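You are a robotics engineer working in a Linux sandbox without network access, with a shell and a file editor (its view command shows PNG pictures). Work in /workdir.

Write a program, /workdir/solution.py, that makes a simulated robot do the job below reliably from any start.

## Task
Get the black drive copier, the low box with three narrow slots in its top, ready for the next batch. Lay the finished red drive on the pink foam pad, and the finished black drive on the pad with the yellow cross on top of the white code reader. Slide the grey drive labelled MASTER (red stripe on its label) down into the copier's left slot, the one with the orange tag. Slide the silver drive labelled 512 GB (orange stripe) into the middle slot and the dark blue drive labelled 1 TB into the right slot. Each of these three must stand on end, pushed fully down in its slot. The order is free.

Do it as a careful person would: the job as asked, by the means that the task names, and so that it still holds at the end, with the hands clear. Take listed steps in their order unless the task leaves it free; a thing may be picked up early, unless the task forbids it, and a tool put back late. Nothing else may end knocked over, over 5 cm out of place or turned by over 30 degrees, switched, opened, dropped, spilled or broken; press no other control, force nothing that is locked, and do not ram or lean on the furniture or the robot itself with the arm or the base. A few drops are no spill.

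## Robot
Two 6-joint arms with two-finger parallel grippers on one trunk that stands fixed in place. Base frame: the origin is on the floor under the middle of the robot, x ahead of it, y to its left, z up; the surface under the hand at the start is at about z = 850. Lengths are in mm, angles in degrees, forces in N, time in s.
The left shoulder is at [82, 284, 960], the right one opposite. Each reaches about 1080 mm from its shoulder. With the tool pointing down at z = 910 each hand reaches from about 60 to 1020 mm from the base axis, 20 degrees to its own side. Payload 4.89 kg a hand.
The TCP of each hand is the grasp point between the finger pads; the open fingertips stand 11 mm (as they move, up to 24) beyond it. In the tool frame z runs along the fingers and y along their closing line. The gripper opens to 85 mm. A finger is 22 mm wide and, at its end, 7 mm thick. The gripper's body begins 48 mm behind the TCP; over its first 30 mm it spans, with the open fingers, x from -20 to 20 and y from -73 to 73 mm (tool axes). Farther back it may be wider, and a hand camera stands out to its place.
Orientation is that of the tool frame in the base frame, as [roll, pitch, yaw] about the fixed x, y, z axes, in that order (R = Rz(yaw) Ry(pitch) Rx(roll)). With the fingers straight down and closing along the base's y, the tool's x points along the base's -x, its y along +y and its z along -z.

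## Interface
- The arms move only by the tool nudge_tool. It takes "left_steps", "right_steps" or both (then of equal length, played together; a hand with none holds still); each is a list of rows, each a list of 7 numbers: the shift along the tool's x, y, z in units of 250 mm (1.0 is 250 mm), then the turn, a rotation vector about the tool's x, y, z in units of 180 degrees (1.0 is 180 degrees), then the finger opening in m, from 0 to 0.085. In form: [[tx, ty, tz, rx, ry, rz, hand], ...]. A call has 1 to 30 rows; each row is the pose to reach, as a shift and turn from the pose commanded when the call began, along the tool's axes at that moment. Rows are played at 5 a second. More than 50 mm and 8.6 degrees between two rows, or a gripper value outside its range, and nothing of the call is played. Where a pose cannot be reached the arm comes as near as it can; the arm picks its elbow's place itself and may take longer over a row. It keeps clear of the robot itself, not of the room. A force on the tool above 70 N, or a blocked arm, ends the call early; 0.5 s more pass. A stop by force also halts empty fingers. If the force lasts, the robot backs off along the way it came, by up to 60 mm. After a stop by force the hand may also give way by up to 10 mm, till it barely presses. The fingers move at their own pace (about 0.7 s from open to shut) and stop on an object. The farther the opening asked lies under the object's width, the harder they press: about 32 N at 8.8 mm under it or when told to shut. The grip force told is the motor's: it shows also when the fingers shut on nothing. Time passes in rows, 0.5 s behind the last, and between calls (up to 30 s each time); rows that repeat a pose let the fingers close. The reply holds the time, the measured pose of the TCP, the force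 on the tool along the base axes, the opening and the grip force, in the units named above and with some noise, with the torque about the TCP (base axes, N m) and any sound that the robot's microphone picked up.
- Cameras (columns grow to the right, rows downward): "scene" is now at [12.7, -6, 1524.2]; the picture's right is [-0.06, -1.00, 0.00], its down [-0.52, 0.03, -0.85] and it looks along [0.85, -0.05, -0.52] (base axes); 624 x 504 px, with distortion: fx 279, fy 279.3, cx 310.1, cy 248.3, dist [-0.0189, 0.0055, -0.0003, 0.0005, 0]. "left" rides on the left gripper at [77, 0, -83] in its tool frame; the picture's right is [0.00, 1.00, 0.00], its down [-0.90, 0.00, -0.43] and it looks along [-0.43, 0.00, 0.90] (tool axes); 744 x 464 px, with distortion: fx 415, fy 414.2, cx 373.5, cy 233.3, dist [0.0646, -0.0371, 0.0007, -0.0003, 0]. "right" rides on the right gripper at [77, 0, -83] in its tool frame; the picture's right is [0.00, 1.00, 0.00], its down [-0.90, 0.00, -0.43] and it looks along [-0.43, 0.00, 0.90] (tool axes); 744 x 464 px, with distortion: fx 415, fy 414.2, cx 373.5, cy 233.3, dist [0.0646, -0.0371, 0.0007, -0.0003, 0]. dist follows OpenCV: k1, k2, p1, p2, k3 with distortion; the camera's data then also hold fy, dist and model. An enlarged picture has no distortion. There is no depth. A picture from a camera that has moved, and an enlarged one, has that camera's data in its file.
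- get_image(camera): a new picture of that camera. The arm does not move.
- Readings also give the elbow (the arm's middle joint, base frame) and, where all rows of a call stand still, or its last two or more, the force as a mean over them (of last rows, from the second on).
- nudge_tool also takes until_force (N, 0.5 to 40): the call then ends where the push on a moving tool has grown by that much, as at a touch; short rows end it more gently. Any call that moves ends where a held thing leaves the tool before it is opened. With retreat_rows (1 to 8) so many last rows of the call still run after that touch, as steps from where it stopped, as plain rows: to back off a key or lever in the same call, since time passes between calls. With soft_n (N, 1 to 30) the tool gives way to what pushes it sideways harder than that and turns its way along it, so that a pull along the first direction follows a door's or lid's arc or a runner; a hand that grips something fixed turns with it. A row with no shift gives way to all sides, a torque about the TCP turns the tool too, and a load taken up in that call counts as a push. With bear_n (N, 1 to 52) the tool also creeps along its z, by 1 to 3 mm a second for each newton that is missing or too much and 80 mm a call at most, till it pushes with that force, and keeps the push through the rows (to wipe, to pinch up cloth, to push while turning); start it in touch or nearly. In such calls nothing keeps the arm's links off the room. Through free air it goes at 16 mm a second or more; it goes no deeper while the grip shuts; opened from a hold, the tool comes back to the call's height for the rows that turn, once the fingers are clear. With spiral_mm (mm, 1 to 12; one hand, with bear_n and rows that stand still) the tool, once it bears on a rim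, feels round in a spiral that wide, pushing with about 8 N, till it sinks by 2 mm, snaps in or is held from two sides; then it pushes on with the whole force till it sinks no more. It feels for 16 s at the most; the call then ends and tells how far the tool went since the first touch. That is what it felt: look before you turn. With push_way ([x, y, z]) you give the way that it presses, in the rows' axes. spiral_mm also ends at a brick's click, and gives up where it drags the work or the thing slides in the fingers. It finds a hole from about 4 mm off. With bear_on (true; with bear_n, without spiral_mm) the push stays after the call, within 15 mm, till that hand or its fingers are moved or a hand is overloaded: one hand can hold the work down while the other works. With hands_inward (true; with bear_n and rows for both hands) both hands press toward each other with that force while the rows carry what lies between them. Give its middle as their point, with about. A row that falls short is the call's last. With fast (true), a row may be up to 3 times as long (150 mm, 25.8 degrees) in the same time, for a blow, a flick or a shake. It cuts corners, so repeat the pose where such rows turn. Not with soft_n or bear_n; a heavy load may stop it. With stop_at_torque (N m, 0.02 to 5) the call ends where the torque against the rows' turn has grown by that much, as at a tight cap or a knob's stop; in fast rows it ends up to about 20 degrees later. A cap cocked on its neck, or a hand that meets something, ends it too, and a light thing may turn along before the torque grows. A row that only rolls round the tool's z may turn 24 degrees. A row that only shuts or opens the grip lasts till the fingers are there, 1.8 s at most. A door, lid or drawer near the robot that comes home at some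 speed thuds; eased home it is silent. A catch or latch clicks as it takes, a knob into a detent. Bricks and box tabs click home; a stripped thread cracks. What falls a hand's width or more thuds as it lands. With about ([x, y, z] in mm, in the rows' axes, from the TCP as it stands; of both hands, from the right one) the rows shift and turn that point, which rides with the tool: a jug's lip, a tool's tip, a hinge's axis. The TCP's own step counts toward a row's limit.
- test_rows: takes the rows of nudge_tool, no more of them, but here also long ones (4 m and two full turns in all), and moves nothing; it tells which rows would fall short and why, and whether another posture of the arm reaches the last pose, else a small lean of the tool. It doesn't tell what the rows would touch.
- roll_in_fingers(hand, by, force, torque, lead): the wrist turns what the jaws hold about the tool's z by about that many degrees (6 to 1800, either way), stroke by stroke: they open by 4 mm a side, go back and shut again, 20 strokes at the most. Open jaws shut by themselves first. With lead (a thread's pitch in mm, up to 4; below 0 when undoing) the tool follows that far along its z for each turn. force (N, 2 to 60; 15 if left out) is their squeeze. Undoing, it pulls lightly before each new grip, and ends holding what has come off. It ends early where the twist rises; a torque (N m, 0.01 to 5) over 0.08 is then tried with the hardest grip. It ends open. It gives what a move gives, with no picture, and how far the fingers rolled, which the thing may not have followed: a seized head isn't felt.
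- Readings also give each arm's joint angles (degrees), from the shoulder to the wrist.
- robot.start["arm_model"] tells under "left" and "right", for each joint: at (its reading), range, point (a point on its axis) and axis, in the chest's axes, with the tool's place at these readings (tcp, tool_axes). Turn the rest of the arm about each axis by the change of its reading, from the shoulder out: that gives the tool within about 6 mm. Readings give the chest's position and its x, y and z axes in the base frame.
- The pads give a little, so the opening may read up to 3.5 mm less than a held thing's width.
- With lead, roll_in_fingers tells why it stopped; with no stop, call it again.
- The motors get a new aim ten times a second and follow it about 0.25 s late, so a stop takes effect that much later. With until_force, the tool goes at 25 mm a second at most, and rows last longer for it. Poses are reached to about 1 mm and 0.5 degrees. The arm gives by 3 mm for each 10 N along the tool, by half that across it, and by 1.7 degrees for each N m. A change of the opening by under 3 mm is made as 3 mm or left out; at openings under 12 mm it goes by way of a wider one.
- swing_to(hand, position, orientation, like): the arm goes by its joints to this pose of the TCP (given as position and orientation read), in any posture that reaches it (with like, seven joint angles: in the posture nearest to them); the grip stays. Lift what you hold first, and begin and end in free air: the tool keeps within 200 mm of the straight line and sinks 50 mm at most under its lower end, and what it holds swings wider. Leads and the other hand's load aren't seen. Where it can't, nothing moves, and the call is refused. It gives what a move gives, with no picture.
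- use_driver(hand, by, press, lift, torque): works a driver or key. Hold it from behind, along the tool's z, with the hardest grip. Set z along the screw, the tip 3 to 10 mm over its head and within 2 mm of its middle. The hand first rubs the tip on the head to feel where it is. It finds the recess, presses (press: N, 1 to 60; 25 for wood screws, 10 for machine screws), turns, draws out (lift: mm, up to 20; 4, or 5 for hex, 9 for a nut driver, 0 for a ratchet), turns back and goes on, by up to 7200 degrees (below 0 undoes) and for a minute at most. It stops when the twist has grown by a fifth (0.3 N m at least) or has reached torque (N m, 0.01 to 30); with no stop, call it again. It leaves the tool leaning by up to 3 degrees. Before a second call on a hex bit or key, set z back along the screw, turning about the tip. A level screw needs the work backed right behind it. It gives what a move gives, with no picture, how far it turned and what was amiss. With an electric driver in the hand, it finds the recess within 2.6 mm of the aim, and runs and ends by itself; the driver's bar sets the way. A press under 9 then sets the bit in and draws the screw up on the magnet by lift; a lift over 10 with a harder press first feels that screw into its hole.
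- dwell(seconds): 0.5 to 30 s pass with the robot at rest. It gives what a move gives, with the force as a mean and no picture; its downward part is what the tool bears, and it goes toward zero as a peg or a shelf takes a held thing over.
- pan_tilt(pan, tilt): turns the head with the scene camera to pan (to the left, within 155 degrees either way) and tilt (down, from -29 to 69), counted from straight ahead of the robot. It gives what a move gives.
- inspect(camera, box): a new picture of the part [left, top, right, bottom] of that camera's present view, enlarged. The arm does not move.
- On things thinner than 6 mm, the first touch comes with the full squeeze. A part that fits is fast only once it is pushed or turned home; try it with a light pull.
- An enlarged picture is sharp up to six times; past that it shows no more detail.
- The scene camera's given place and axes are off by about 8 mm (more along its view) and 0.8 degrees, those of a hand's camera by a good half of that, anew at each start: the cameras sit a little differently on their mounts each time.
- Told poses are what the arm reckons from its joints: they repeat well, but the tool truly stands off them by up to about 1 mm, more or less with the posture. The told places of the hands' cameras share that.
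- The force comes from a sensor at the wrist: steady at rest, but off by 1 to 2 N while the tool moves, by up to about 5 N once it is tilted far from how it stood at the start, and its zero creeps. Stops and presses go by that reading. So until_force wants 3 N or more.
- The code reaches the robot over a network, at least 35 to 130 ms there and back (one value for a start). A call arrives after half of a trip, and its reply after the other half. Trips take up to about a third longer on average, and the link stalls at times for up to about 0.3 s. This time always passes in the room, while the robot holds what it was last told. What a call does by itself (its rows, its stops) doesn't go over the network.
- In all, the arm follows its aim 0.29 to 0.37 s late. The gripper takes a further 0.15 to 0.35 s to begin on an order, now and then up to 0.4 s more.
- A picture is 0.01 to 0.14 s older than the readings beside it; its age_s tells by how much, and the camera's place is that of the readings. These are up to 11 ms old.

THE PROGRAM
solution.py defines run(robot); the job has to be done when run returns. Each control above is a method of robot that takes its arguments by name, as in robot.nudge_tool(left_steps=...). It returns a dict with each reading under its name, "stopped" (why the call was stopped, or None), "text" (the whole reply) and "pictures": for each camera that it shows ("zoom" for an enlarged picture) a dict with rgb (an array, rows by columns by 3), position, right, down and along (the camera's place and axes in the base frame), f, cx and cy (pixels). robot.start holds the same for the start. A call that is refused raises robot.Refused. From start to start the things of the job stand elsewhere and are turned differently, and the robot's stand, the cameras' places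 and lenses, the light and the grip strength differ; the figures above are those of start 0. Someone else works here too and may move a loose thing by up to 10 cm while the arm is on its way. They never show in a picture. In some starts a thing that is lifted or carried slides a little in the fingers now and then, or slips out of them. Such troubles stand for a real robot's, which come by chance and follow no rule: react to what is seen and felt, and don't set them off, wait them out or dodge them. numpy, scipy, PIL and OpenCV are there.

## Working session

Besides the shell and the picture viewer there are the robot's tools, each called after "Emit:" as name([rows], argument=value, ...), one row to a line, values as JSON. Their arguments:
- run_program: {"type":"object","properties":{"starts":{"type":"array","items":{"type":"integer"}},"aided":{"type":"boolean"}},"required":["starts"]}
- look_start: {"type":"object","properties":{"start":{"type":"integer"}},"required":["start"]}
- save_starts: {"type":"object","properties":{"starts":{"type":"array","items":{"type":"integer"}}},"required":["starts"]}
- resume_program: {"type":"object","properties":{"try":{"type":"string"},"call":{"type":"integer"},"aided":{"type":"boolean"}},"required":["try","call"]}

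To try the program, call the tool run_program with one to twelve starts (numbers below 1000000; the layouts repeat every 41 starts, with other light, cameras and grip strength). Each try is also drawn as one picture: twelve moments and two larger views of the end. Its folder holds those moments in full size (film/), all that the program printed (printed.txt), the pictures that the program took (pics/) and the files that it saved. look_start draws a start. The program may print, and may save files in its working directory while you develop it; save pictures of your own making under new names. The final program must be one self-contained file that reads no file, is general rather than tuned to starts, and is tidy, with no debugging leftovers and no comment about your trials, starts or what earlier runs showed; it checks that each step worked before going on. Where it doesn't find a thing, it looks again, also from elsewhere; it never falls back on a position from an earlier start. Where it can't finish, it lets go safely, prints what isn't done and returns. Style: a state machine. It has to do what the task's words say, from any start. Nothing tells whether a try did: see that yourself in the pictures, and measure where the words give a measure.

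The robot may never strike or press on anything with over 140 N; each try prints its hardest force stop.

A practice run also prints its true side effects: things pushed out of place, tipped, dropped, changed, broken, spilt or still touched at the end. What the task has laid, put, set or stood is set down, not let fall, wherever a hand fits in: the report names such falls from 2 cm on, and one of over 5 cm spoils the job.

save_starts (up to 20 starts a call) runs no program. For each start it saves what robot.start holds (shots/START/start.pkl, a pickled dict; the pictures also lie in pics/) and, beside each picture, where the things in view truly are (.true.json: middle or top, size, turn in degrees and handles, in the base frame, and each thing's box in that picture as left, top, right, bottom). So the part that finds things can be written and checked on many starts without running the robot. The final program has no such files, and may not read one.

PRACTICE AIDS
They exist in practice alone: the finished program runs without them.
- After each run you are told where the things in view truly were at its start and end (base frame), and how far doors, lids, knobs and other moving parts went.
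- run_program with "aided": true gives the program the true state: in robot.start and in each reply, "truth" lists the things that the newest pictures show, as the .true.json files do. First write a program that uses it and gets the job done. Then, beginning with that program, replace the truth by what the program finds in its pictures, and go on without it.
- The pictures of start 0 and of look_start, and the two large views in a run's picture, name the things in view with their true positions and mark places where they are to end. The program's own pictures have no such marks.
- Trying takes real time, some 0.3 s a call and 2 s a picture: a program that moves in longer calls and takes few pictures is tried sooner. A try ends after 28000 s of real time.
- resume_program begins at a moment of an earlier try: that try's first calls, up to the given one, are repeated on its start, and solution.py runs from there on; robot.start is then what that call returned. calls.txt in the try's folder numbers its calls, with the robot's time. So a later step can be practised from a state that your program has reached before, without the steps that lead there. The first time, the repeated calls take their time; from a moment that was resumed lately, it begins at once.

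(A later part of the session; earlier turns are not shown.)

```bash
cd /workdir && cat src/d_job.py && cat dev/tail.py dev/build.sh
```

```text
# ---------------------------------------------------------------- the job

class State(Enum):
    SURVEY = auto()
    CHOOSE = auto()
    EXAMINE = auto()
    GRASP = auto()
    LAY = auto()
    INSERT = auto()
    RECOVER = auto()
    SEARCH = auto()
    CHECK = auto()
    END = auto()


@dataclass
class Plan:
    """How to take a drive (`grasp`, in its frame) and where it goes (`place`, in the anchor's)."""
    arm: Arm
    grasp: np.ndarray
    opening: float
    anchor: str
    place: np.ndarray
    then: State


UPRIGHT = turn("ZY", [180, 90])    # connector down, label toward the robot
SEAT = {name: shift(0, offset, DRIVE[0] / 2 - SLOT_DEPTH) @ UPRIGHT
        for name, offset in SLOT_OFFSET.items()}
LEFT_SLOT = shift(y=SLOT_OFFSET["master"])
TRIES_PER_DRIVE = 10


class Job:
    def __init__(self, robot):
        self.robot = robot
        self.arms = [Arm(robot, "left"), Arm(robot, "right")]
        self.head_mount = np.eye(4)
        self.poses = {}
        self.tries = dict.fromkeys(DRIVES, 0)
        self.name = self.plan = self.load = None

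    def run(self):
        handlers = {State.SURVEY: self.survey, State.CHOOSE: self.choose,
                    State.EXAMINE: self.examine, State.GRASP: self.grasp, State.LAY: self.lay,
                    State.INSERT: self.insert, State.RECOVER: self.recover,
                    State.SEARCH: self.search, State.CHECK: self.check}
        state = State.SURVEY
        while state is not State.END:
            try:
                state = handlers[state]()
            except (Setback, self.robot.Refused) as setback:
                print(f"{state.name.lower()} ({self.name}): {setback}")
                state = State.END if state in (State.SURVEY, State.RECOVER) else State.RECOVER
        undone = [name for name in DRIVES if not self.is_done(name)]
        print(f"Not in place: {', '.join(undone)}" if undone else "All five drives are in place.")

    # -- what is known

    def room(self, *without):
        boxes = boxes_about(self.poses["copier"], AROUND_COPIER)
        boxes += boxes_about(self.poses["reader"], AROUND_READER)
        sizes = {"foam": FOAM, **dict.fromkeys(DRIVES, DRIVE)}
        return Room(boxes + [(pose, sizes[name]) for name, pose in self.poses.items()
                             if name in sizes and name not in without])

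    def is_done(self, name):
        anchor = {"red": "foam", "black": "reader"}.get(name, "copier")
        if name not in self.poses or anchor not in self.poses:
            return False
        pose = inverse(self.poses[anchor]) @ self.poses[name]
        if name in SEAT:
            return (np.all(np.abs(pose[:3, 3] - SEAT[name][:3, 3]) < (10, 8, 3))
                    and abs(pose[2, 0]) > 0.98)
        limits, top = ((62, 45), FOAM[2] / 2) if name == "red" else ((58, 74), 0)
        return (np.all(np.abs(corners(pose, DRIVE)[:, :2]) < limits)
                and abs(pose[2, 3] - top - DRIVE[2] / 2) < 5 and abs(pose[2, 2]) > 0.99)

    def settle(self, view, seen):
        """A sighting's pose, levelled if the drive is seen to lie on a hard top."""
        pose = seen.pose
        slack = 2 + 8 * view.pixel_size(pose)
        for top in (BENCH_TOP, READER_TOP, COPIER_TOP):
            level = shift(*pose[:2, 3], top + DRIVE[2] / 2) @ turn("z", yaw_of(pose))
            if near(pose, level, min(slack, 8), 2.5):
                level[:3, 3] = view.on_level(view.project([pose[:3, 3]]), level[2, 3])[0]
                return refine(view, seen.pattern, level, LEVEL).pose
        return pose

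    def locate(self, view, name, reach=130, swing=180):
        """Look for a drive near its last pose and note where it is now."""
        seen = find_label(view, name, self.poses[name], reach, swing)
        if seen:
            self.poses[name] = self.settle(view, seen)
        return seen

    def locate_others(self, view):
        for name in DRIVES:
            if (name != self.name and name in self.poses and not self.is_done(name)
                    and view.shows(corners(self.poses[name], DRIVE)).all()):
                self.locate(view, name)

    def locate_in_hand(self, view):
        seen = find_label(view, self.name, self.arm.pose @ self.load, 30, 10)
        if seen:
            self.load = inverse(self.arm.pose) @ seen.pose
        return seen

    def head_view(self, points=None):
        """A picture from the head, enlarged to the points if there are any."""
        if points is None:
            self.overview = self.robot.get_image(camera="scene")["pictures"]["scene"]
            return View(self.overview, self.head_mount)
        whole = View(self.overview, self.head_mount)
        pixels, size = whole.project(points), np.array(whole.size)
        half = size / 2 * np.clip(np.max(np.ptp(pixels, axis=0) / size), 1 / 6, 1)
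        middle = np.clip((pixels.min(axis=0) + pixels.max(axis=0)) / 2, half, size - half)
        box = np.r_[middle - half, middle + half].round().astype(int).tolist()
        return View(self.robot.inspect(camera="scene", box=box)["pictures"]["zoom"],
                    self.head_mount)

    # -- shared moves

    def use(self, arm):
        if arm is not self.arm:
            self.arm.travel(self.arm.rest, self.room())
            self.arm = arm

    def look_at(self, point, **how):
        tool = self.arm.viewpoint(point, self.room(), **how)
        if tool is None:
            raise Setback("the camera cannot be brought there")
        self.arm.opening = WIDE_OPEN
        self.arm.travel(tool, self.room())
        return self.arm.look()

    def sight_all(self, view, reach):
        found = [(name, find_label(view, name, self.poses[name], reach, 10))
                 for name in DRIVES if name in self.poses]
        found.append(("tag", find(view, TAGGED_SLOT, self.poses["copier"] @ LEFT_SLOT,
                                  reach, 10, LOOSE)))
        return [(name, seen) for name, seen in found if seen]

    def calibrate(self, tour):
        """Learn how the hand's camera sits on its mount by seeing things from several sides."""
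        seen = []
        for point, distance, heading, lean in tour:
            seen += self.sight_all(
                self.look_at(point, distance=distance, heading=heading, lean=lean), 60)
        names = [name for name, _ in seen]
        if not seen or max(map(names.count, names)) < 3:
            raise Setback("too little was seen to calibrate the camera")
        places = {name: one.pose for name, one in seen}
        self.arm.mount, places, error = adjust(np.eye(4), (5, 5, 6, 0.6, 0.6, 0.6), seen, places,
                                               dict.fromkeys(places, LOOSE))
        return places

    # -- planning

    def grasp_options(self, view, arm, shapes):
        """Yield merit, grasp and opening for each shape that the arm has room for."""
        pose, room = self.poses[self.name], self.room(self.name)
        on_mat = corners(pose, DRIVE)[:, 2].max() < BENCH_TOP + DRIVE[2] + 3
        for heading, lean, along, merit in shapes:
            centred = grasp_on_drive(heading, lean, along)
            space = min(arm.clearance(shift(z=up) @ pose @ centred, room) for up in (0, 35))
            if space < 5:
                continue
            options = []
            for opening, aside, cost in ((81, 0, 0), (76, 0, 3), (77, 1.5, 5), (77, -1.5, 5)):
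                grasp = centred @ shift(y=aside)
                marks = apply(pose @ grasp, finger_marks(opening, 1.5))
                if room.clearance(marks) > 0:
                    marks[:, 2] = BENCH_TOP
                    covered = 1 - mat_share(view, marks) if on_mat else 0
                    options.append((merit + min(space, 20) - cost - 40 * covered, grasp, opening))
            if options:
                yield max(options, key=lambda option: option[0])

    def best_plan(self, view, shapes, anchor, places, then):
        best, room = (-np.inf, None), self.room(self.name)
        for arm in self.arms:
            for merit, grasp, opening in self.grasp_options(view, arm, shapes):
                merit -= 0 if arm is self.arm else 25
                for place, cost in places:
                    if merit - cost + 20 <= best[0]:
                        continue
                    tool = self.poses[anchor] @ place @ grasp
                    space = min(arm.clearance(shift(z=up) @ tool, room) for up in (0, 10))
                    score = merit - cost + min(space, 20)
                    if space > 5 and score > best[0]:
                        best = score, Plan(arm, grasp, opening, anchor, place, then)
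        return best[1]

    def free_places(self, heading):
        """Places on the bare front of the bench, in the copier's frame, with their cost."""
        here = (inverse(self.poses["copier"]) @ self.poses[self.name])[:2, 3]
        others = [pose[:2, 3] for name, pose in self.poses.items() if name != self.name]
        places = []
        for x, y in itertools.product((-330, -370, -410), range(-40, 241, 40)):
            place = shift(x, y, BENCH_TOP - COPIER_TOP + DRIVE[2] / 2) @ turn("z", heading)
            if norm(others - (self.poses["copier"] @ place)[:2, 3], axis=1).min() > 135:
                places.append((place, norm(here - (x, y)) / 30))
        return places

    def make_plan(self, view):
        """Straight to the goal if the drive lies well for that, else to a better place first."""
        if self.name in SEAT:
            plan = None
            if abs(wrap(yaw_of(self.poses[self.name]) - 180)) < 50:
                plan = self.best_plan(view, [(0, 45, -20, 0)], "copier", [(SEAT[self.name], 0)],
                                      State.INSERT)
        else:
            anchor, top, angles = (("foam", FOAM[2] / 2, (0, 180)) if self.name == "red"
                                   else ("reader", 0, (90, 270, 100, 280, 110, 290, 0, 180)))
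            places = [(shift(z=top + DRIVE[2] / 2) @ turn("z", angle), k // 2)
                      for k, angle in enumerate(angles)]
            shapes = [(heading, lean, along, -abs(lean) / 5 - abs(along) / 5)
                      for heading in (0, 180) for lean in (20, 0, -20, -30, -35, -40, -45)
                      for along in (0, 10, 20, -10, -20)]
            plan = self.best_plan(view, shapes, anchor, places, State.LAY)
        shapes = [(heading, lean, along, -abs(lean) / 3 - abs(along) / 3)
                  for heading in (0, 180) for lean in (0, 20, -20, 40, -40)
                  for along in (0, 15, -15, 30, -30, 42, -42)]
        return plan or self.best_plan(view, shapes, "copier",
                                      self.free_places(180 if self.name in SEAT else 90), State.LAY)

    # -- states

    def survey(self):
        """Clear the head's view, find everything, and calibrate the cameras on it."""
        for arm in self.arms:
            back = arm.rest.copy()
            back[1, 3] = arm.pose[1, 3]
            back[0, 3] = 420
            arm.move(back, arm.rest, stride=40)
        self.robot.pan_tilt(pan=0, tilt=44)
        self.head_view()
        wide = self.head_view(corners(shift(680, -30, BENCH_TOP), (440, 1000, 0)))
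        guess = matches(wide, CROSS, shift(680, 0, READER_TOP), 550, (-20, -10, 0, 10, 20), 2)[0][1]
        cross_view = self.head_view(corners(guess, (200, 250, 0)))
        cross = find(cross_view, CROSS, guess, 30, 10, LEVEL)
        guess = matches(wide, TAGGED_SLOT, shift(680, 0, COPIER_TOP), 550, (-20, -10, 0, 10, 20), 2)[0][1]
        view = self.head_view(corners(guess @ shift(-150, -20, -50), (380, 560, 0)))
        tag = find(view, TAGGED_SLOT, guess, 30, 10, LOOSE)
        if not tag or not cross:
            raise Setback("the copier or the reader was not found")
        self.poses["copier"] = tag.pose @ inverse(LEFT_SLOT)
        self.poses["reader"] = cross.pose
        seen = [("tag", tag)]
        for name in DRIVES:
            top = COPIER_TOP if name in FINISHED else BENCH_TOP
            one = find_label(view, name, shift(650, 100, top + DRIVE[2] / 2), 400)
            if one:
                self.poses[name] = one.pose
                seen.append((name, one))
        middle = np.mean([self.poses[name][:3, 3] for name in SEAT], axis=0)
        top = apply(self.poses["copier"], [-20, 30, 0])
        places = self.calibrate([(middle, 270, 135, 10), (middle, 270, 230, 10),
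                                 (middle, 160, 180, 15), (top, 260, 200, -15),
                                 (top, 200, 160, -25)])
        self.head_mount, _, error = adjust(np.eye(4), (10, 10, 14, 1, 1, 1),
                                           [s for s in seen if s[0] in places], places, {})
        view.pose = view.told @ self.head_mount
        tag = places.pop("tag")
        self.poses.update(places)
        self.poses["copier"] = shift(*tag[:2, 3], COPIER_TOP) @ turn("z", yaw_of(tag)) @ inverse(LEFT_SLOT)
        cross_view.pose = cross_view.told @ self.head_mount
        self.poses["reader"] = find(cross_view, CROSS, shift(*cross.pose[:2, 3], READER_TOP), 60, 20).pose
        self.poses["foam"] = find_foam(view)
        return State.CHOOSE

    def choose(self):
        for name in DRIVES:
            if not self.is_done(name) and self.tries[name] < TRIES_PER_DRIVE:
                self.name = name
                self.tries[name] += 1
                return State.EXAMINE if name in self.poses else State.SEARCH
        return State.CHECK

    def examine(self):
        view = self.look_at(self.poses[self.name][:3, 3])
        before = self.poses[self.name]
        if not self.locate(view, self.name):
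            return State.SEARCH
        self.locate_others(view)
        if apart(before, self.poses[self.name])[0] > 40:
            return State.CHOOSE
        self.plan = self.make_plan(view)
        if self.plan is None:
            raise Setback("there is no room to take the drive")
        return State.GRASP

    def grasp(self):
        plan, name = self.plan, self.name
        self.use(plan.arm)
        arm, planned = self.arm, self.poses[name]
        arm.opening = plan.opening
        arm.travel(shift(z=35) @ planned @ plan.grasp, self.room())
        if not self.locate(arm.look(), name) or not near(planned, self.poses[name], 6, 5):
            return State.CHOOSE
        tool = self.poses[name] @ plan.grasp
        arm.move(shift(z=28) @ tool)
        arm.feel(tool, 6, stride=5)
        if arm.pose[2, 3] > tool[2, 3] + 2:
            raise Setback("a finger landed on something")
        arm.grip(SQUEEZE)
        if not arm.holds_drive:
            raise Setback("the fingers missed the drive")
        self.load = inverse(arm.pose) @ self.poses[name]
        self.load[1, 3] = 0
        arm.move(shift(z=18) @ arm.pose, stride=8)
        self.locate_in_hand(arm.look())
        return plan.then

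    def tool_for(self, drive, up=0.0):
        return shift(z=up) @ drive @ inverse(self.load)

    def lay(self):
        arm, plan, name = self.arm, self.plan, self.name
        if plan.anchor == "foam":
            for _ in range(3):
                last = self.poses["foam"]
                arm.travel(self.tool_for(shift(y=75) @ last @ plan.place, 50), self.room(name),
                           self.load)
                found = find_foam(arm.look(), last)
                if found is None:
                    raise Setback("the foam pad is not where it was")
                self.poses["foam"] = found
                if near(last, found, 8, 6):
                    break
        goal = self.poses[plan.anchor] @ plan.place
        arm.travel(self.tool_for(goal, 12), self.room(name), self.load)
        if self.locate_in_hand(arm.look()):
            arm.move(self.tool_for(goal, 8))
        arm.feel(self.tool_for(goal, -5), 5)
        self.poses[name] = arm.pose @ self.load
        if abs(self.poses[name][2, 3] - goal[2, 3]) > 4.5:
            raise Setback("the drive did not come to rest where it should")
        arm.grip(80)
        back = -arm.pose[:3, 2] * 40
        arm.move(shift(*back) @ arm.pose)
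        if not self.locate(arm.look(), name, 40, 20):
            return State.SEARCH
        return State.CHOOSE

    def insert(self):
        arm, name = self.arm, self.name
        mouth = shift(y=SLOT_OFFSET[name])
        slot = self.poses["copier"] @ mouth
        seat = inverse(mouth) @ self.plan.place
        arm.travel(self.tool_for(slot @ seat, SLOT_DEPTH + 25), self.room(name), self.load)
        for dx, dy in ((0, 0), (0, 0), (2, 0), (-2, 0), (0, 2.5), (0, -2.5)):
            for _ in range(4):
                view = arm.look()
                self.locate_in_hand(view)
                seen = find(view, SLOT, slot, 8, 0)
                if seen:
                    slot = shift(*seen.pose[:3, 3]) @ turn("z", yaw_of(seen.pose))
                above = self.tool_for(slot @ seat, SLOT_DEPTH + 14)
                if near(arm.pose, above, 4, 2):
                    break
                arm.move(above)
            goal = slot @ shift(dx, dy) @ seat
            arm.move(self.tool_for(goal, SLOT_DEPTH + 6))
            arm.feel(self.tool_for(goal, -4), 8)
            if (arm.pose @ self.load)[2, 3] < goal[2, 3] + SLOT_DEPTH - 8:
                break
            arm.move(shift(z=14) @ arm.pose)
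        else:
            raise Setback("the drive does not enter its slot")
        arm.feel(shift(z=-10) @ arm.pose, 15, stride=1.5)
        arm.grip(80)
        self.poses[name] = arm.pose @ self.load
        arm.move(arm.pose @ shift(z=-45))
        seen = find_label(arm.look(), name, self.poses[name], 30, 10, patterns=LABEL_IN_SLOT)
        if not seen:
            return State.SEARCH
        self.poses[name] = seen.pose
        return State.CHOOSE

    def recover(self):
        arm = self.arm
        if arm.holds_drive:
            return State.END
        arm.grip(WIDE_OPEN)
        arm.move(arm.pose @ shift(z=-40))
        return State.SEARCH

    def search(self):
        self.arm.travel(self.arm.rest, self.room())
        view = self.head_view(corners(shift(680, -30, BENCH_TOP), (440, 1000, 0)))
        self.poses.pop(self.name, None)
        for top in (BENCH_TOP, COPIER_TOP):
            seen = find_label(view, self.name, shift(650, 0, top + DRIVE[2] / 2), 450)
            if seen:
                self.poses[self.name] = self.settle(view, seen)
                break
        else:
            self.tries[self.name] = TRIES_PER_DRIVE
        return State.CHOOSE

    def check(self):
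        self.arm.travel(self.arm.rest, self.room())
        self.head_view(corners(shift(720, -80, BENCH_TOP), (340, 800, 0)))
        return State.END


def run(robot):
    Job(robot).run()


# ======== development logging
import time as _t, sys as _sys
np.set_printoptions(precision=1, suppress=True, linewidth=200)
class _Proxy:
    def __init__(s, r):
        s._r = r; s.start = r.start; s.Refused = r.Refused; s.truth = []; s.n = 0; s.time = 0; s._keep(r.start)
    def _keep(s, r):
        t = r.get('truth')
        if t and r.get('pictures'): s.truth = t['things'] if isinstance(t, dict) else t
    def __getattr__(s, k):
        f = getattr(s._r, k)
        def g(**kw):
            r = f(**kw); s.n += 1; s._keep(r); s.time = r.get('time_s', s.time)
            if k == 'nudge_tool':
                h = 'left' if 'left_steps' in kw else 'right'
                extra = [l for l in r['text'].split('\n') if not l.startswith(('left', 'right', 'chest', 'head', 'time', 'stops so far'))]
                print(f" #{s.n} t{s.time} {h[0]} n{len(kw[h+'_steps'])} {r[h+'_position']} {r[h+'_orientation']} F{r[h+'_contact_force']} g{r[h+'_grip_width']}/{r[h+'_grip_force']}", {a: b for a, b in kw.items() if 'steps' not in a} or '', ' | '.join(extra).replace('the force on the tool changed by as much as was asked; the commanded pose now lies on the row\'s line, as far along as the tool got', 'touch'))
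            else: print(f" #{s.n} {k} {kw}")
            return r
        return g
def _err(pose, kind='solid-state drive'):
    T = [t for t in _P.truth if t['name'] == kind]
    if not T: return ''
    t = min(T, key=lambda t: norm(np.array(t.get('centre', t.get('top')))[:2] - pose[:2, 3]))
    c = np.array(t.get('centre', t.get('top')))
    return f"err {pose[:3,3]-c} tyaw {t.get('yaw')} ttilt {t.get('tilt')}"
def _fmt(p): return f"{p[:3,3]} yaw {yaw_of(p):.1f} tilt {np.degrees(np.arccos(np.clip(p[2,2],-1,1))):.1f}"
_fl, _f, _ff, _adj = find_label, find, find_foam, adjust
def find_label(view, name, *a, **k):
    s = _fl(view, name, *a, **k)
    print('    label', name, 'None' if s is None else f"{_fmt(s.pose)} like {s.likeness:.2f} sup {s.support:.2f} {_err(s.pose)}")
    return s
def find(view, pattern, *a, **k):
    s = _f(view, pattern, *a, **k)
    n = {id(SLOT): 'slot', id(TAGGED_SLOT): 'tag', id(CROSS): 'cross'}.get(id(pattern), 'other')
    print('    find', n, 'None' if s is None else f"{_fmt(s.pose)} like {s.likeness:.2f} sup {s.support:.2f} {_err(s.pose, 'code reader pad' if n=='cross' else 'drive copier source slot')}")
    return s
def find_foam(*a, **k):
    p = _ff(*a, **k); print('    foam', None if p is None else _fmt(p) + ' ' + _err(p, 'antistatic foam pad')); return p
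def adjust(*a):
    t = _t.time(); r = _adj(*a); print('    adjust', to_vector(r[0]).round(2).tolist(), 'res', round(r[2], 2), 'secs', round(_t.time() - t, 1), {n: _fmt(p) for n, p in r[1].items()}); return r
def _wrap(n):
    f = getattr(Job, n)
    def g(s, *a, **k):
        print('STATE', n, s.name, 't', _P.time); t = _t.process_time()
        r = f(s, *a, **k)
        if n == 'examine' and r is State.GRASP: print('    plan', s.plan.arm.hand, to_vector(s.plan.grasp @ turn('x', 180)), s.plan.opening, s.plan.anchor, _fmt(s.plan.place), 'cpu', round(_t.process_time() - t, 1))
        return r
    setattr(Job, n, g)
for _n in [s.name.lower() for s in State if s is not State.END]: _wrap(_n)
_lih = Job.locate_in_hand
def _lih2(s, *a, **k):
    b = s.load.copy(); r = _lih(s, *a, **k); print('    inhand change', to_vector(inverse(b) @ s.load)); return r
Job.locate_in_hand = _lih2
def run(robot):
    global _P
    _P = _Proxy(robot)
    import io, contextlib, traceback
    with open('log.txt', 'w') as f, contextlib.redirect_stdout(f):
        try: Job(_P).run()
        except Exception: traceback.print_exc(file=f)
    print(''.join(l for l in open('log.txt') if not l.startswith((' #', '    ', 'STATE')))[-900:])
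cd /workdir; cat src/a_geometry.py src/b_vision.py src/c_arm.py src/d_job.py > solution.py
for f in "$@"; do cat dev/$f.py >> solution.py; done
python3 -c "import solution" && wc -l solution.py
```

```bash
cd /workdir && sh dev/build.sh tail && cat dev/mock.py dev/lib.py dev/mont.py dev/t_mock.py
```

```text
1113 solution.py
"""Crude kinematic stand-in for the robot, for checking the program's logic offline."""
import numpy as np, cv2, json, pickle, itertools
from scipy.spatial.transform import Rotation as Rot
import solution as S
from solution import shift,turn,apply,inverse,from_vector,to_vector,corners,DRIVE,FOAM,norm
def tex(pat,hx,hy,base,off=(0,0)):
    x,y=np.meshgrid((np.arange(int(hx*2*4))+.5)/4-hx,(np.arange(int(hy*2*4))+.5)/4-hy)
    return pat.colour_at(np.dstack([x-off[0],y-off[1]]))
TEX={n:tex(S.LABEL[n],50,35,None) for n in S.DRIVES}
t=tex(S.TAGGED_SLOT,85,180,None,(5,110))
for v in(0,-110): t=np.where(tex(S.SLOT,85,180,None,(5,v))<30,24,t)
TEX['copier']=t.astype(np.float32); TEX['reader']=tex(S.CROSS,85,100,None)
COL={**S.CASE,'copier':(55,58,64),'reader':(180,178,170),'foam':(200,125,140)}
class Refused(Exception): pass
class Mock:
    Refused=Refused
    def __init__(s,n,seed=0,hook=None):
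        s.rng=np.random.default_rng(seed); s.hook=hook
        s.start=pickle.load(open(f'/workdir/shots/{n}/start.pkl','rb'))
        th=json.load(open(f'/workdir/shots/{n}/pics/000_scene.true.json'))['things']
        T=sorted([t for t in th if t['name']=='solid-state drive'],key=lambda t:(t['centre'][2],t['centre'][1]))
        s.P={k:shift(*t['centre'])@shift(z=-.25)@turn('z',t['yaw']) for k,t in zip(('blue','silver','master','black','red'),T)}
        s.B=B=shift(*T[4]['centre'][:2],930)@turn('z',T[4]['yaw']+90); s.X=B@shift(-168,-415,-18)
        s.P['foam']=B@shift(-195,-105,-67.5)
        s.tool={h:shift(*s.start[h+'_position'])@turn('xyz',s.start[h+'_orientation']) for h in('left','right')}
        s.w={'left':85.,'right':85.}; s.held={}; s.t=0; s.n=0; s.pics=0; s.pt=s.start['head pan, tilt']; s.events=[]
        s.mount={c:from_vector(s.rng.normal(size=6)*np.repeat([2.5,.27],3)*(1.8 if c=='scene' else 1)) for c in('left','right','scene')}
        s.room=S.Room(S.boxes_about(B,S.AROUND_COPIER)+S.boxes_about(s.X,S.AROUND_READER)); s.arms={h:S.Arm(s,h) for h in s.tool}; s.minclear=99
    def reply(s,stopped=None):
        r={'stopped':stopped,'text':stopped or '','pictures':{},'time_s':round(s.t,1)}
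        for h,T in s.tool.items():
            r[h+'_position']=T[:3,3].round(1).tolist(); r[h+'_orientation']=Rot.from_matrix(T[:3,:3]).as_euler('xyz',degrees=True).round(1).tolist()
            r[h+'_grip_width']=s.w[h]; r[h+'_grip_force']=32. if h in s.held else 0.; r[h+'_contact_force']=[0,0,0]
        s.n+=1
        if s.n>2500: raise RuntimeError('endless')
        return r
    def floor(s,pts,but=None):
        z=np.full(len(pts),850.); q=apply(inverse(s.B),pts)
        z[(abs(q[:,0]+5)<85)&(abs(q[:,1])<180)]=930
        for v in(-110,0,110): z[(abs(q[:,0])<7.2)&(abs(q[:,1]-v)<38)]=890
        q=apply(inverse(s.X),pts); z[(abs(q[:,0])<85)&(abs(q[:,1])<100)]=912
        for n,P in s.P.items():
            if n==but: continue
            c=corners(P,FOAM if n=='foam' else DRIVE); hull=cv2.convexHull(c[:,:2].astype(np.float32))
            ins=np.array([cv2.pointPolygonTest(hull,(float(p[0]),float(p[1])),False)>0 for p in pts]); z[ins]=np.maximum(z[ins],c[:,2].max())
        return z
    def body(s,P): return apply(P,np.array(list(itertools.product((-.5,-.25,0,.25,.5),(-.5,0,.5),(-.5,.5))))*DRIVE)
    def depth(s,h,T):
        p=apply(T,S.finger_marks(s.w[h],0)); n=None
        if h in s.held: n,L=s.held[h]; p=np.vstack([p,s.body(T@L)])
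        return (s.floor(p,n)-p[:,2]).max()
    def drop(s,h):
        n,L=s.held.pop(h); p=s.body(s.P[n]); d=(s.floor(p,n)-p[:,2]).max(); s.P[n]=shift(z=d)@s.P[n]
        if d<-8: s.events.append(f'{n} fell {-d:.0f}')
    def nudge_tool(s,left_steps=None,right_steps=None,until_force=None,**kw):
        stop=None
        for h,rows in(('left',left_steps),('right',right_steps)):
            if not rows: continue
            T0=prev=s.tool[h]; Ts=[T0@from_vector(np.array(r[:6])*np.repeat([250,180],3)) for r in rows]
            assert 1<=len(rows)<=30
            for T,r in zip(Ts,rows):
                if not S.near(prev,T,50,8.6) or not 0<=r[6]<=.085: s.events.append('refused'); raise Refused('row too long')
                prev=T
            for T,r in zip(Ts,rows):
                s.t+=.2; w=r[6]*1000
                if h in s.held:
                    if w>s.w[h]+1: s.drop(h); s.w[h]=w
                else:
                    for n in S.DRIVES:
                        L=inverse(s.tool[h])@s.P[n]
                        for ax,W in((1,70),(2,9.5)):
                            q=apply(inverse(L),[(x,L[1,3],z) for x in(-11,-5,0,5,11) for z in(16,10,0,-10)])
                            if w<W<s.w[h] and abs(L[1,ax])>.97 and abs(L[1,3])<(s.w[h]-W)/2+1 and (abs(q)<DRIVE/2+[0,1,0]).all(1).any():
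                                L[1,3]=0; s.held[h]=(n,L); w=W+.1
                    s.w[h]=w
                a=s.tool[h]; v=to_vector(inverse(a)@T); k=int(norm(v[:3])/(.5 if until_force else 10))+1
                for i in range(1,k+1):
                    U=a@from_vector(v*i/k)
                    if s.depth(h,U)>max(.3,s.depth(h,s.tool[h])+.05):
                        stop='touch' if until_force else 'force'
                        if not until_force: s.events.append(f'CRASH at {U[:3,3].round()}')
                        break
                    s.tool[h]=U
                c=s.arms[h].clearance(s.tool[h],s.room); s.minclear=min(s.minclear,c)
                if h in s.held: s.P[s.held[h][0]]=s.tool[h]@s.held[h][1]
                if s.hook: stop=s.hook(s,h) or stop
                if stop: break
        s.t+=.6
        return s.reply(stop)
    def dwell(s,seconds): s.t+=seconds; return s.reply()
    def pan_tilt(s,pan,tilt): s.pt=[pan,tilt]; return s.reply()
    def cam(s,c):
        p=dict(s.start['pictures'][c]); p.pop('dist'); p['fy']=p['f']
        if c=='scene': T=shift(5,0,1505)@turn('ZY',s.pt); T[:3,:3]=T[:3,:3]@np.array([[0,0,1],[-1,0,0],[0,-1,0]])
        else: T=shift(76.3,0,-83); T[:3,:3]=np.array([[0,1,0],[-.9026,0,-.4305],[-.4305,0,.9026]]).T; T=s.tool[c]@T
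        p.update(position=T[:3,3],right=T[:3,0],down=T[:3,1],along=T[:3,2]); return p,T@s.mount[c]
    def render(s,p,T):
        H,W=p['rgb'].shape[:2]; K=np.array([[2*p['f'],0,2*p['cx']+.5],[0,2*p['f'],2*p['cy']+.5],[0,0,1]]); s.pics+=1
        im=np.zeros((2*H,2*W,3),np.uint8); im[:]=(45,100,78); Z=np.zeros((2*H,2*W),np.float32)
        for n,P,size in [('copier',s.B@shift(-5,0,-40),np.array([170,360,80])),('reader',s.X@shift(0,0,-31),np.array([170,200,62]))]+[(n,P,FOAM if n=='foam' else DRIVE) for n,P in s.P.items()]:
            C=inverse(T)@P
            for ax in range(3):
                for sg in(-1,1):
                    a,b=[i for i in range(3) if i!=ax]; o=C[:3,3]+sg*C[:3,ax]*size[ax]/2; nrm=sg*C[:3,ax]
                    if nrm@o>=0: continue
                    q=np.array([o+i*C[:3,a]*size[a]/2+j*C[:3,b]*size[b]/2 for i in(-1,1) for j in(-1,1)])@K.T
                    if (q[:,2]<5).all(): continue
                    x0,y0,x1,y1=0,0,2*W,2*H
                    if (q[:,2]>5).all(): u=q[:,:2]/q[:,2:]; x0,y0=np.clip(u.min(0)-1,0,[2*W,2*H]).astype(int); x1,y1=np.clip(u.max(0)+2,0,[2*W,2*H]).astype(int)
                    if x1<=x0 or y1<=y0: continue
                    M=inverse(K@np.c_[C[:3,a],C[:3,b],o]).astype(np.float32); X=np.arange(x0,x1,dtype=np.float32)[None]; Y=np.arange(y0,y1,dtype=np.float32)[:,None]
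                    u,v,w=[m[0]*X+(m[1]*Y+m[2]) for m in M]; u/=w+1e-12; v/=w+1e-12
                    m=(abs(u)<=size[a]/2)&(abs(v)<=size[b]/2)&(w>Z[y0:y1,x0:x1]); Z[y0:y1,x0:x1][m]=w[m]
                    if ax==2 and sg==1 and n in TEX: t=TEX[n]; im[y0:y1,x0:x1][m]=t[np.minimum((v[m]+size[b]/2)*4,t.shape[0]-1).astype(int),np.minimum((u[m]+size[a]/2)*4,t.shape[1]-1).astype(int)]
                    else: im[y0:y1,x0:x1][m]=np.array(COL[n])*(1 if ax==2 else .8)
        im=cv2.resize(im,(W,H),interpolation=cv2.INTER_AREA); p['rgb']=np.clip(im+s.rng.normal(size=(H,W,1))*2,0,255).astype(np.uint8); s.lastpic=p['rgb']; return p
    def get_image(s,camera): return {'pictures':{camera:s.render(*s.cam(camera))},'stopped':None,'text':''}
    def inspect(s,camera,box):
        p,T=s.cam(camera); H,W=p['rgb'].shape[:2]; assert 0<=box[0]<box[2]<=W and 0<=box[1]<box[3]<=H,box
        k=W/(box[2]-box[0]); p.update(f=p['f']*k,cx=(p['cx']-box[0])*k,cy=(p['cy']-box[1])*k); p.pop('fy')
        return {'pictures':{'zoom':s.render(p,T)},'stopped':None,'text':''}
    def result(s):
        bad=[]
        for n,v in S.SLOT_OFFSET.items():
            if norm((inverse(s.B)@s.P[n])[:3,3]-(0,v,10))>5: bad.append(n)
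        if norm((inverse(s.P['foam'])@s.P['red'])[:3,3]-(0,0,17.25))>10: bad.append('red')
        if norm((inverse(s.X)@s.P['black'])[:3,3]-(0,0,4.75))>15: bad.append('black')
        return bad
import sys,os,json,pickle,time,glob
exec(''.join(open('/workdir/src/'+f).read() for f in('a_geometry.py','b_vision.py','c_arm.py','d_job.py')))
np.set_printoptions(precision=2,suppress=True,linewidth=200)
def load(f,mount=np.zeros(6)):
    f=f.replace('.png','')
    d=json.load(open(f+'.json')); d['rgb']=cv2.imread(f+'.png')[...,::-1]
    return View(d,from_vector(np.array(mount,float)))
import cv2,sys,numpy as np
out=sys.argv[1]; n=int(sys.argv[2]); fs=sys.argv[3:]
ims=[cv2.imread(f) for f in fs]
H=max(i.shape[0] for i in ims); W=max(i.shape[1] for i in ims)
ims=[cv2.copyMakeBorder(i,0,H-i.shape[0],0,W-i.shape[1],cv2.BORDER_CONSTANT) for i in ims]
for i,f in zip(ims,fs): cv2.putText(i,f.split('/')[-1][:-4],(3,14),0,.45,(0,255,255),1)
while len(ims)%n: ims.append(ims[0]*0)
cv2.imwrite(out,np.vstack([np.hstack(ims[i:i+n]) for i in range(0,len(ims),n)]))
import sys,time; sys.path[:0]=['/workdir','/workdir/dev']
import cv2; cv2.setNumThreads(1)
from mock import *
for n in map(int,sys.argv[1:]):
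    m=Mock(n,n); t=time.time(); S.run(m); print('==',n,'BAD' if m.result() else 'ok',m.result(),m.events,'t',round(m.t),'calls',m.n,'pics',m.pics,'minclear',round(m.minclear,1),'cpu',round(time.time()-t))
```

Emit:
run_program(starts=[0], aided=true)

```text
start 0: the program ran to its end; ended at 351 s after 210 calls; force stops 0; side effects: none; picture: runs/007_start0/film.png
truly, at the start (base frame, mm): solid-state drive middle [863.0, 73.0, 935.0], turned -90.0 degrees; antistatic foam pad middle [668.0, -30.0, 863.0]; solid-state drive middle [863.0, -37.0, 935.0], turned -90.0 degrees; code reader pad top [685.0, -341.0, 912.0], turned -90.0 degrees; solid-state drive middle [611.0, 315.0, 855.0], turned 135.0 degrees; solid-state drive middle [669.0, 195.0, 855.0], turned -1.0 degrees; solid-state drive middle [627.0, 83.0, 855.0], turned 151.0 degrees; cleanroom wiper middle [677.0, 459.0, 853.0], its own corners [[621.0, 510.0, 851.0], [619.0, 505.0, 851.0], [624.0, 503.0, 852.0], [631.0, 507.0, 854.0]], 30% lying open; solvent dispenser middle [780.0, 314.0, 894.0], turned -90.0 degrees; desiccator door middle [880.0, 496.0, 1114.0], turned to 0.0 degrees (shut 0.0, open 105.0); desiccator nitrogen valve middle [847.0, 365.0, 900.0], turned to -0.0 degrees (shut 0.0, open 90.0); memory card middle [642.0, 575.0, 852.0], turned -80.0 degrees; antistatic brush middle [801.0, 470.0, 857.0], turned -87.0 degrees; flash drive middle [697.0, 564.0, 855.0], turned -98.0 degrees; desiccator power switch middle [883.0, 467.0, 896.0], turned to 7.0 degrees (shut -7.0, open 7.0); drive copier mode dial middle [760.0, 107.0, 891.0], turned to -60.0 degrees (shut -60.0, open 60.0)
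truly, at the end (base frame, mm): solid-state drive middle [670.0, -30.0, 880.0], turned 2.0 degrees; antistatic foam pad middle [668.0, -31.0, 863.0]; solid-state drive middle [692.0, -341.0, 917.0], turned -90.0 degrees; code reader pad top [685.0, -341.0, 912.0], turned -90.0 degrees; solid-state drive middle [866.0, 183.0, 946.0], turned 159.0 degrees; solid-state drive middle [863.0, 73.0, 940.0], turned 3.0 degrees; solid-state drive middle [862.0, -36.0, 940.0], turned 0.0 degrees; code reader scan button middle [609.0, -372.0, 886.0], slid to -0.0 (shut 0.0, open 2.0)
truly, parts that move: desiccator door turns from 0 (shut) to 105 (open) degrees: 0 at the start, 0 to 0 on the way, 0 at the end; desiccator nitrogen valve turns from 0 (shut) to 90 (open) degrees: -0 at the start, -0 to -0 on the way, -0 at the end; desiccator power switch turns from -7 (shut) to 7 (open) degrees: 7 at the start, 7 to 7 on the way, 7 at the end; drive copier mode dial turns from -60 (shut) to 60 (open) degrees: -60 at the start, -60 to -60 on the way, -60 at the end; code reader scan button slides from 0 (shut) to 2 (open) mm: -0 at the start, -0 to -0 on the way, -0 at the end; drive copier start button slides from 0 (shut) to 2 (open) mm: -0 at the start, -0 to -0 on the way, -0 at the end; drive copier stop button slides from 0 (shut) to 2 (open) mm: -0 at the start, -0 to -0 on the way, -0 at the end; drive copier power switch turns from -7 (shut) to 7 (open) degrees: 7 at the start, 7 to 7 on the way, 7 at the end
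insert (master): the drive left the fingers
examine (master): there is no room to take the drive
examine (master): there is no room to take the drive
examine (master): there is no room to take the drive
Not in place: master
```

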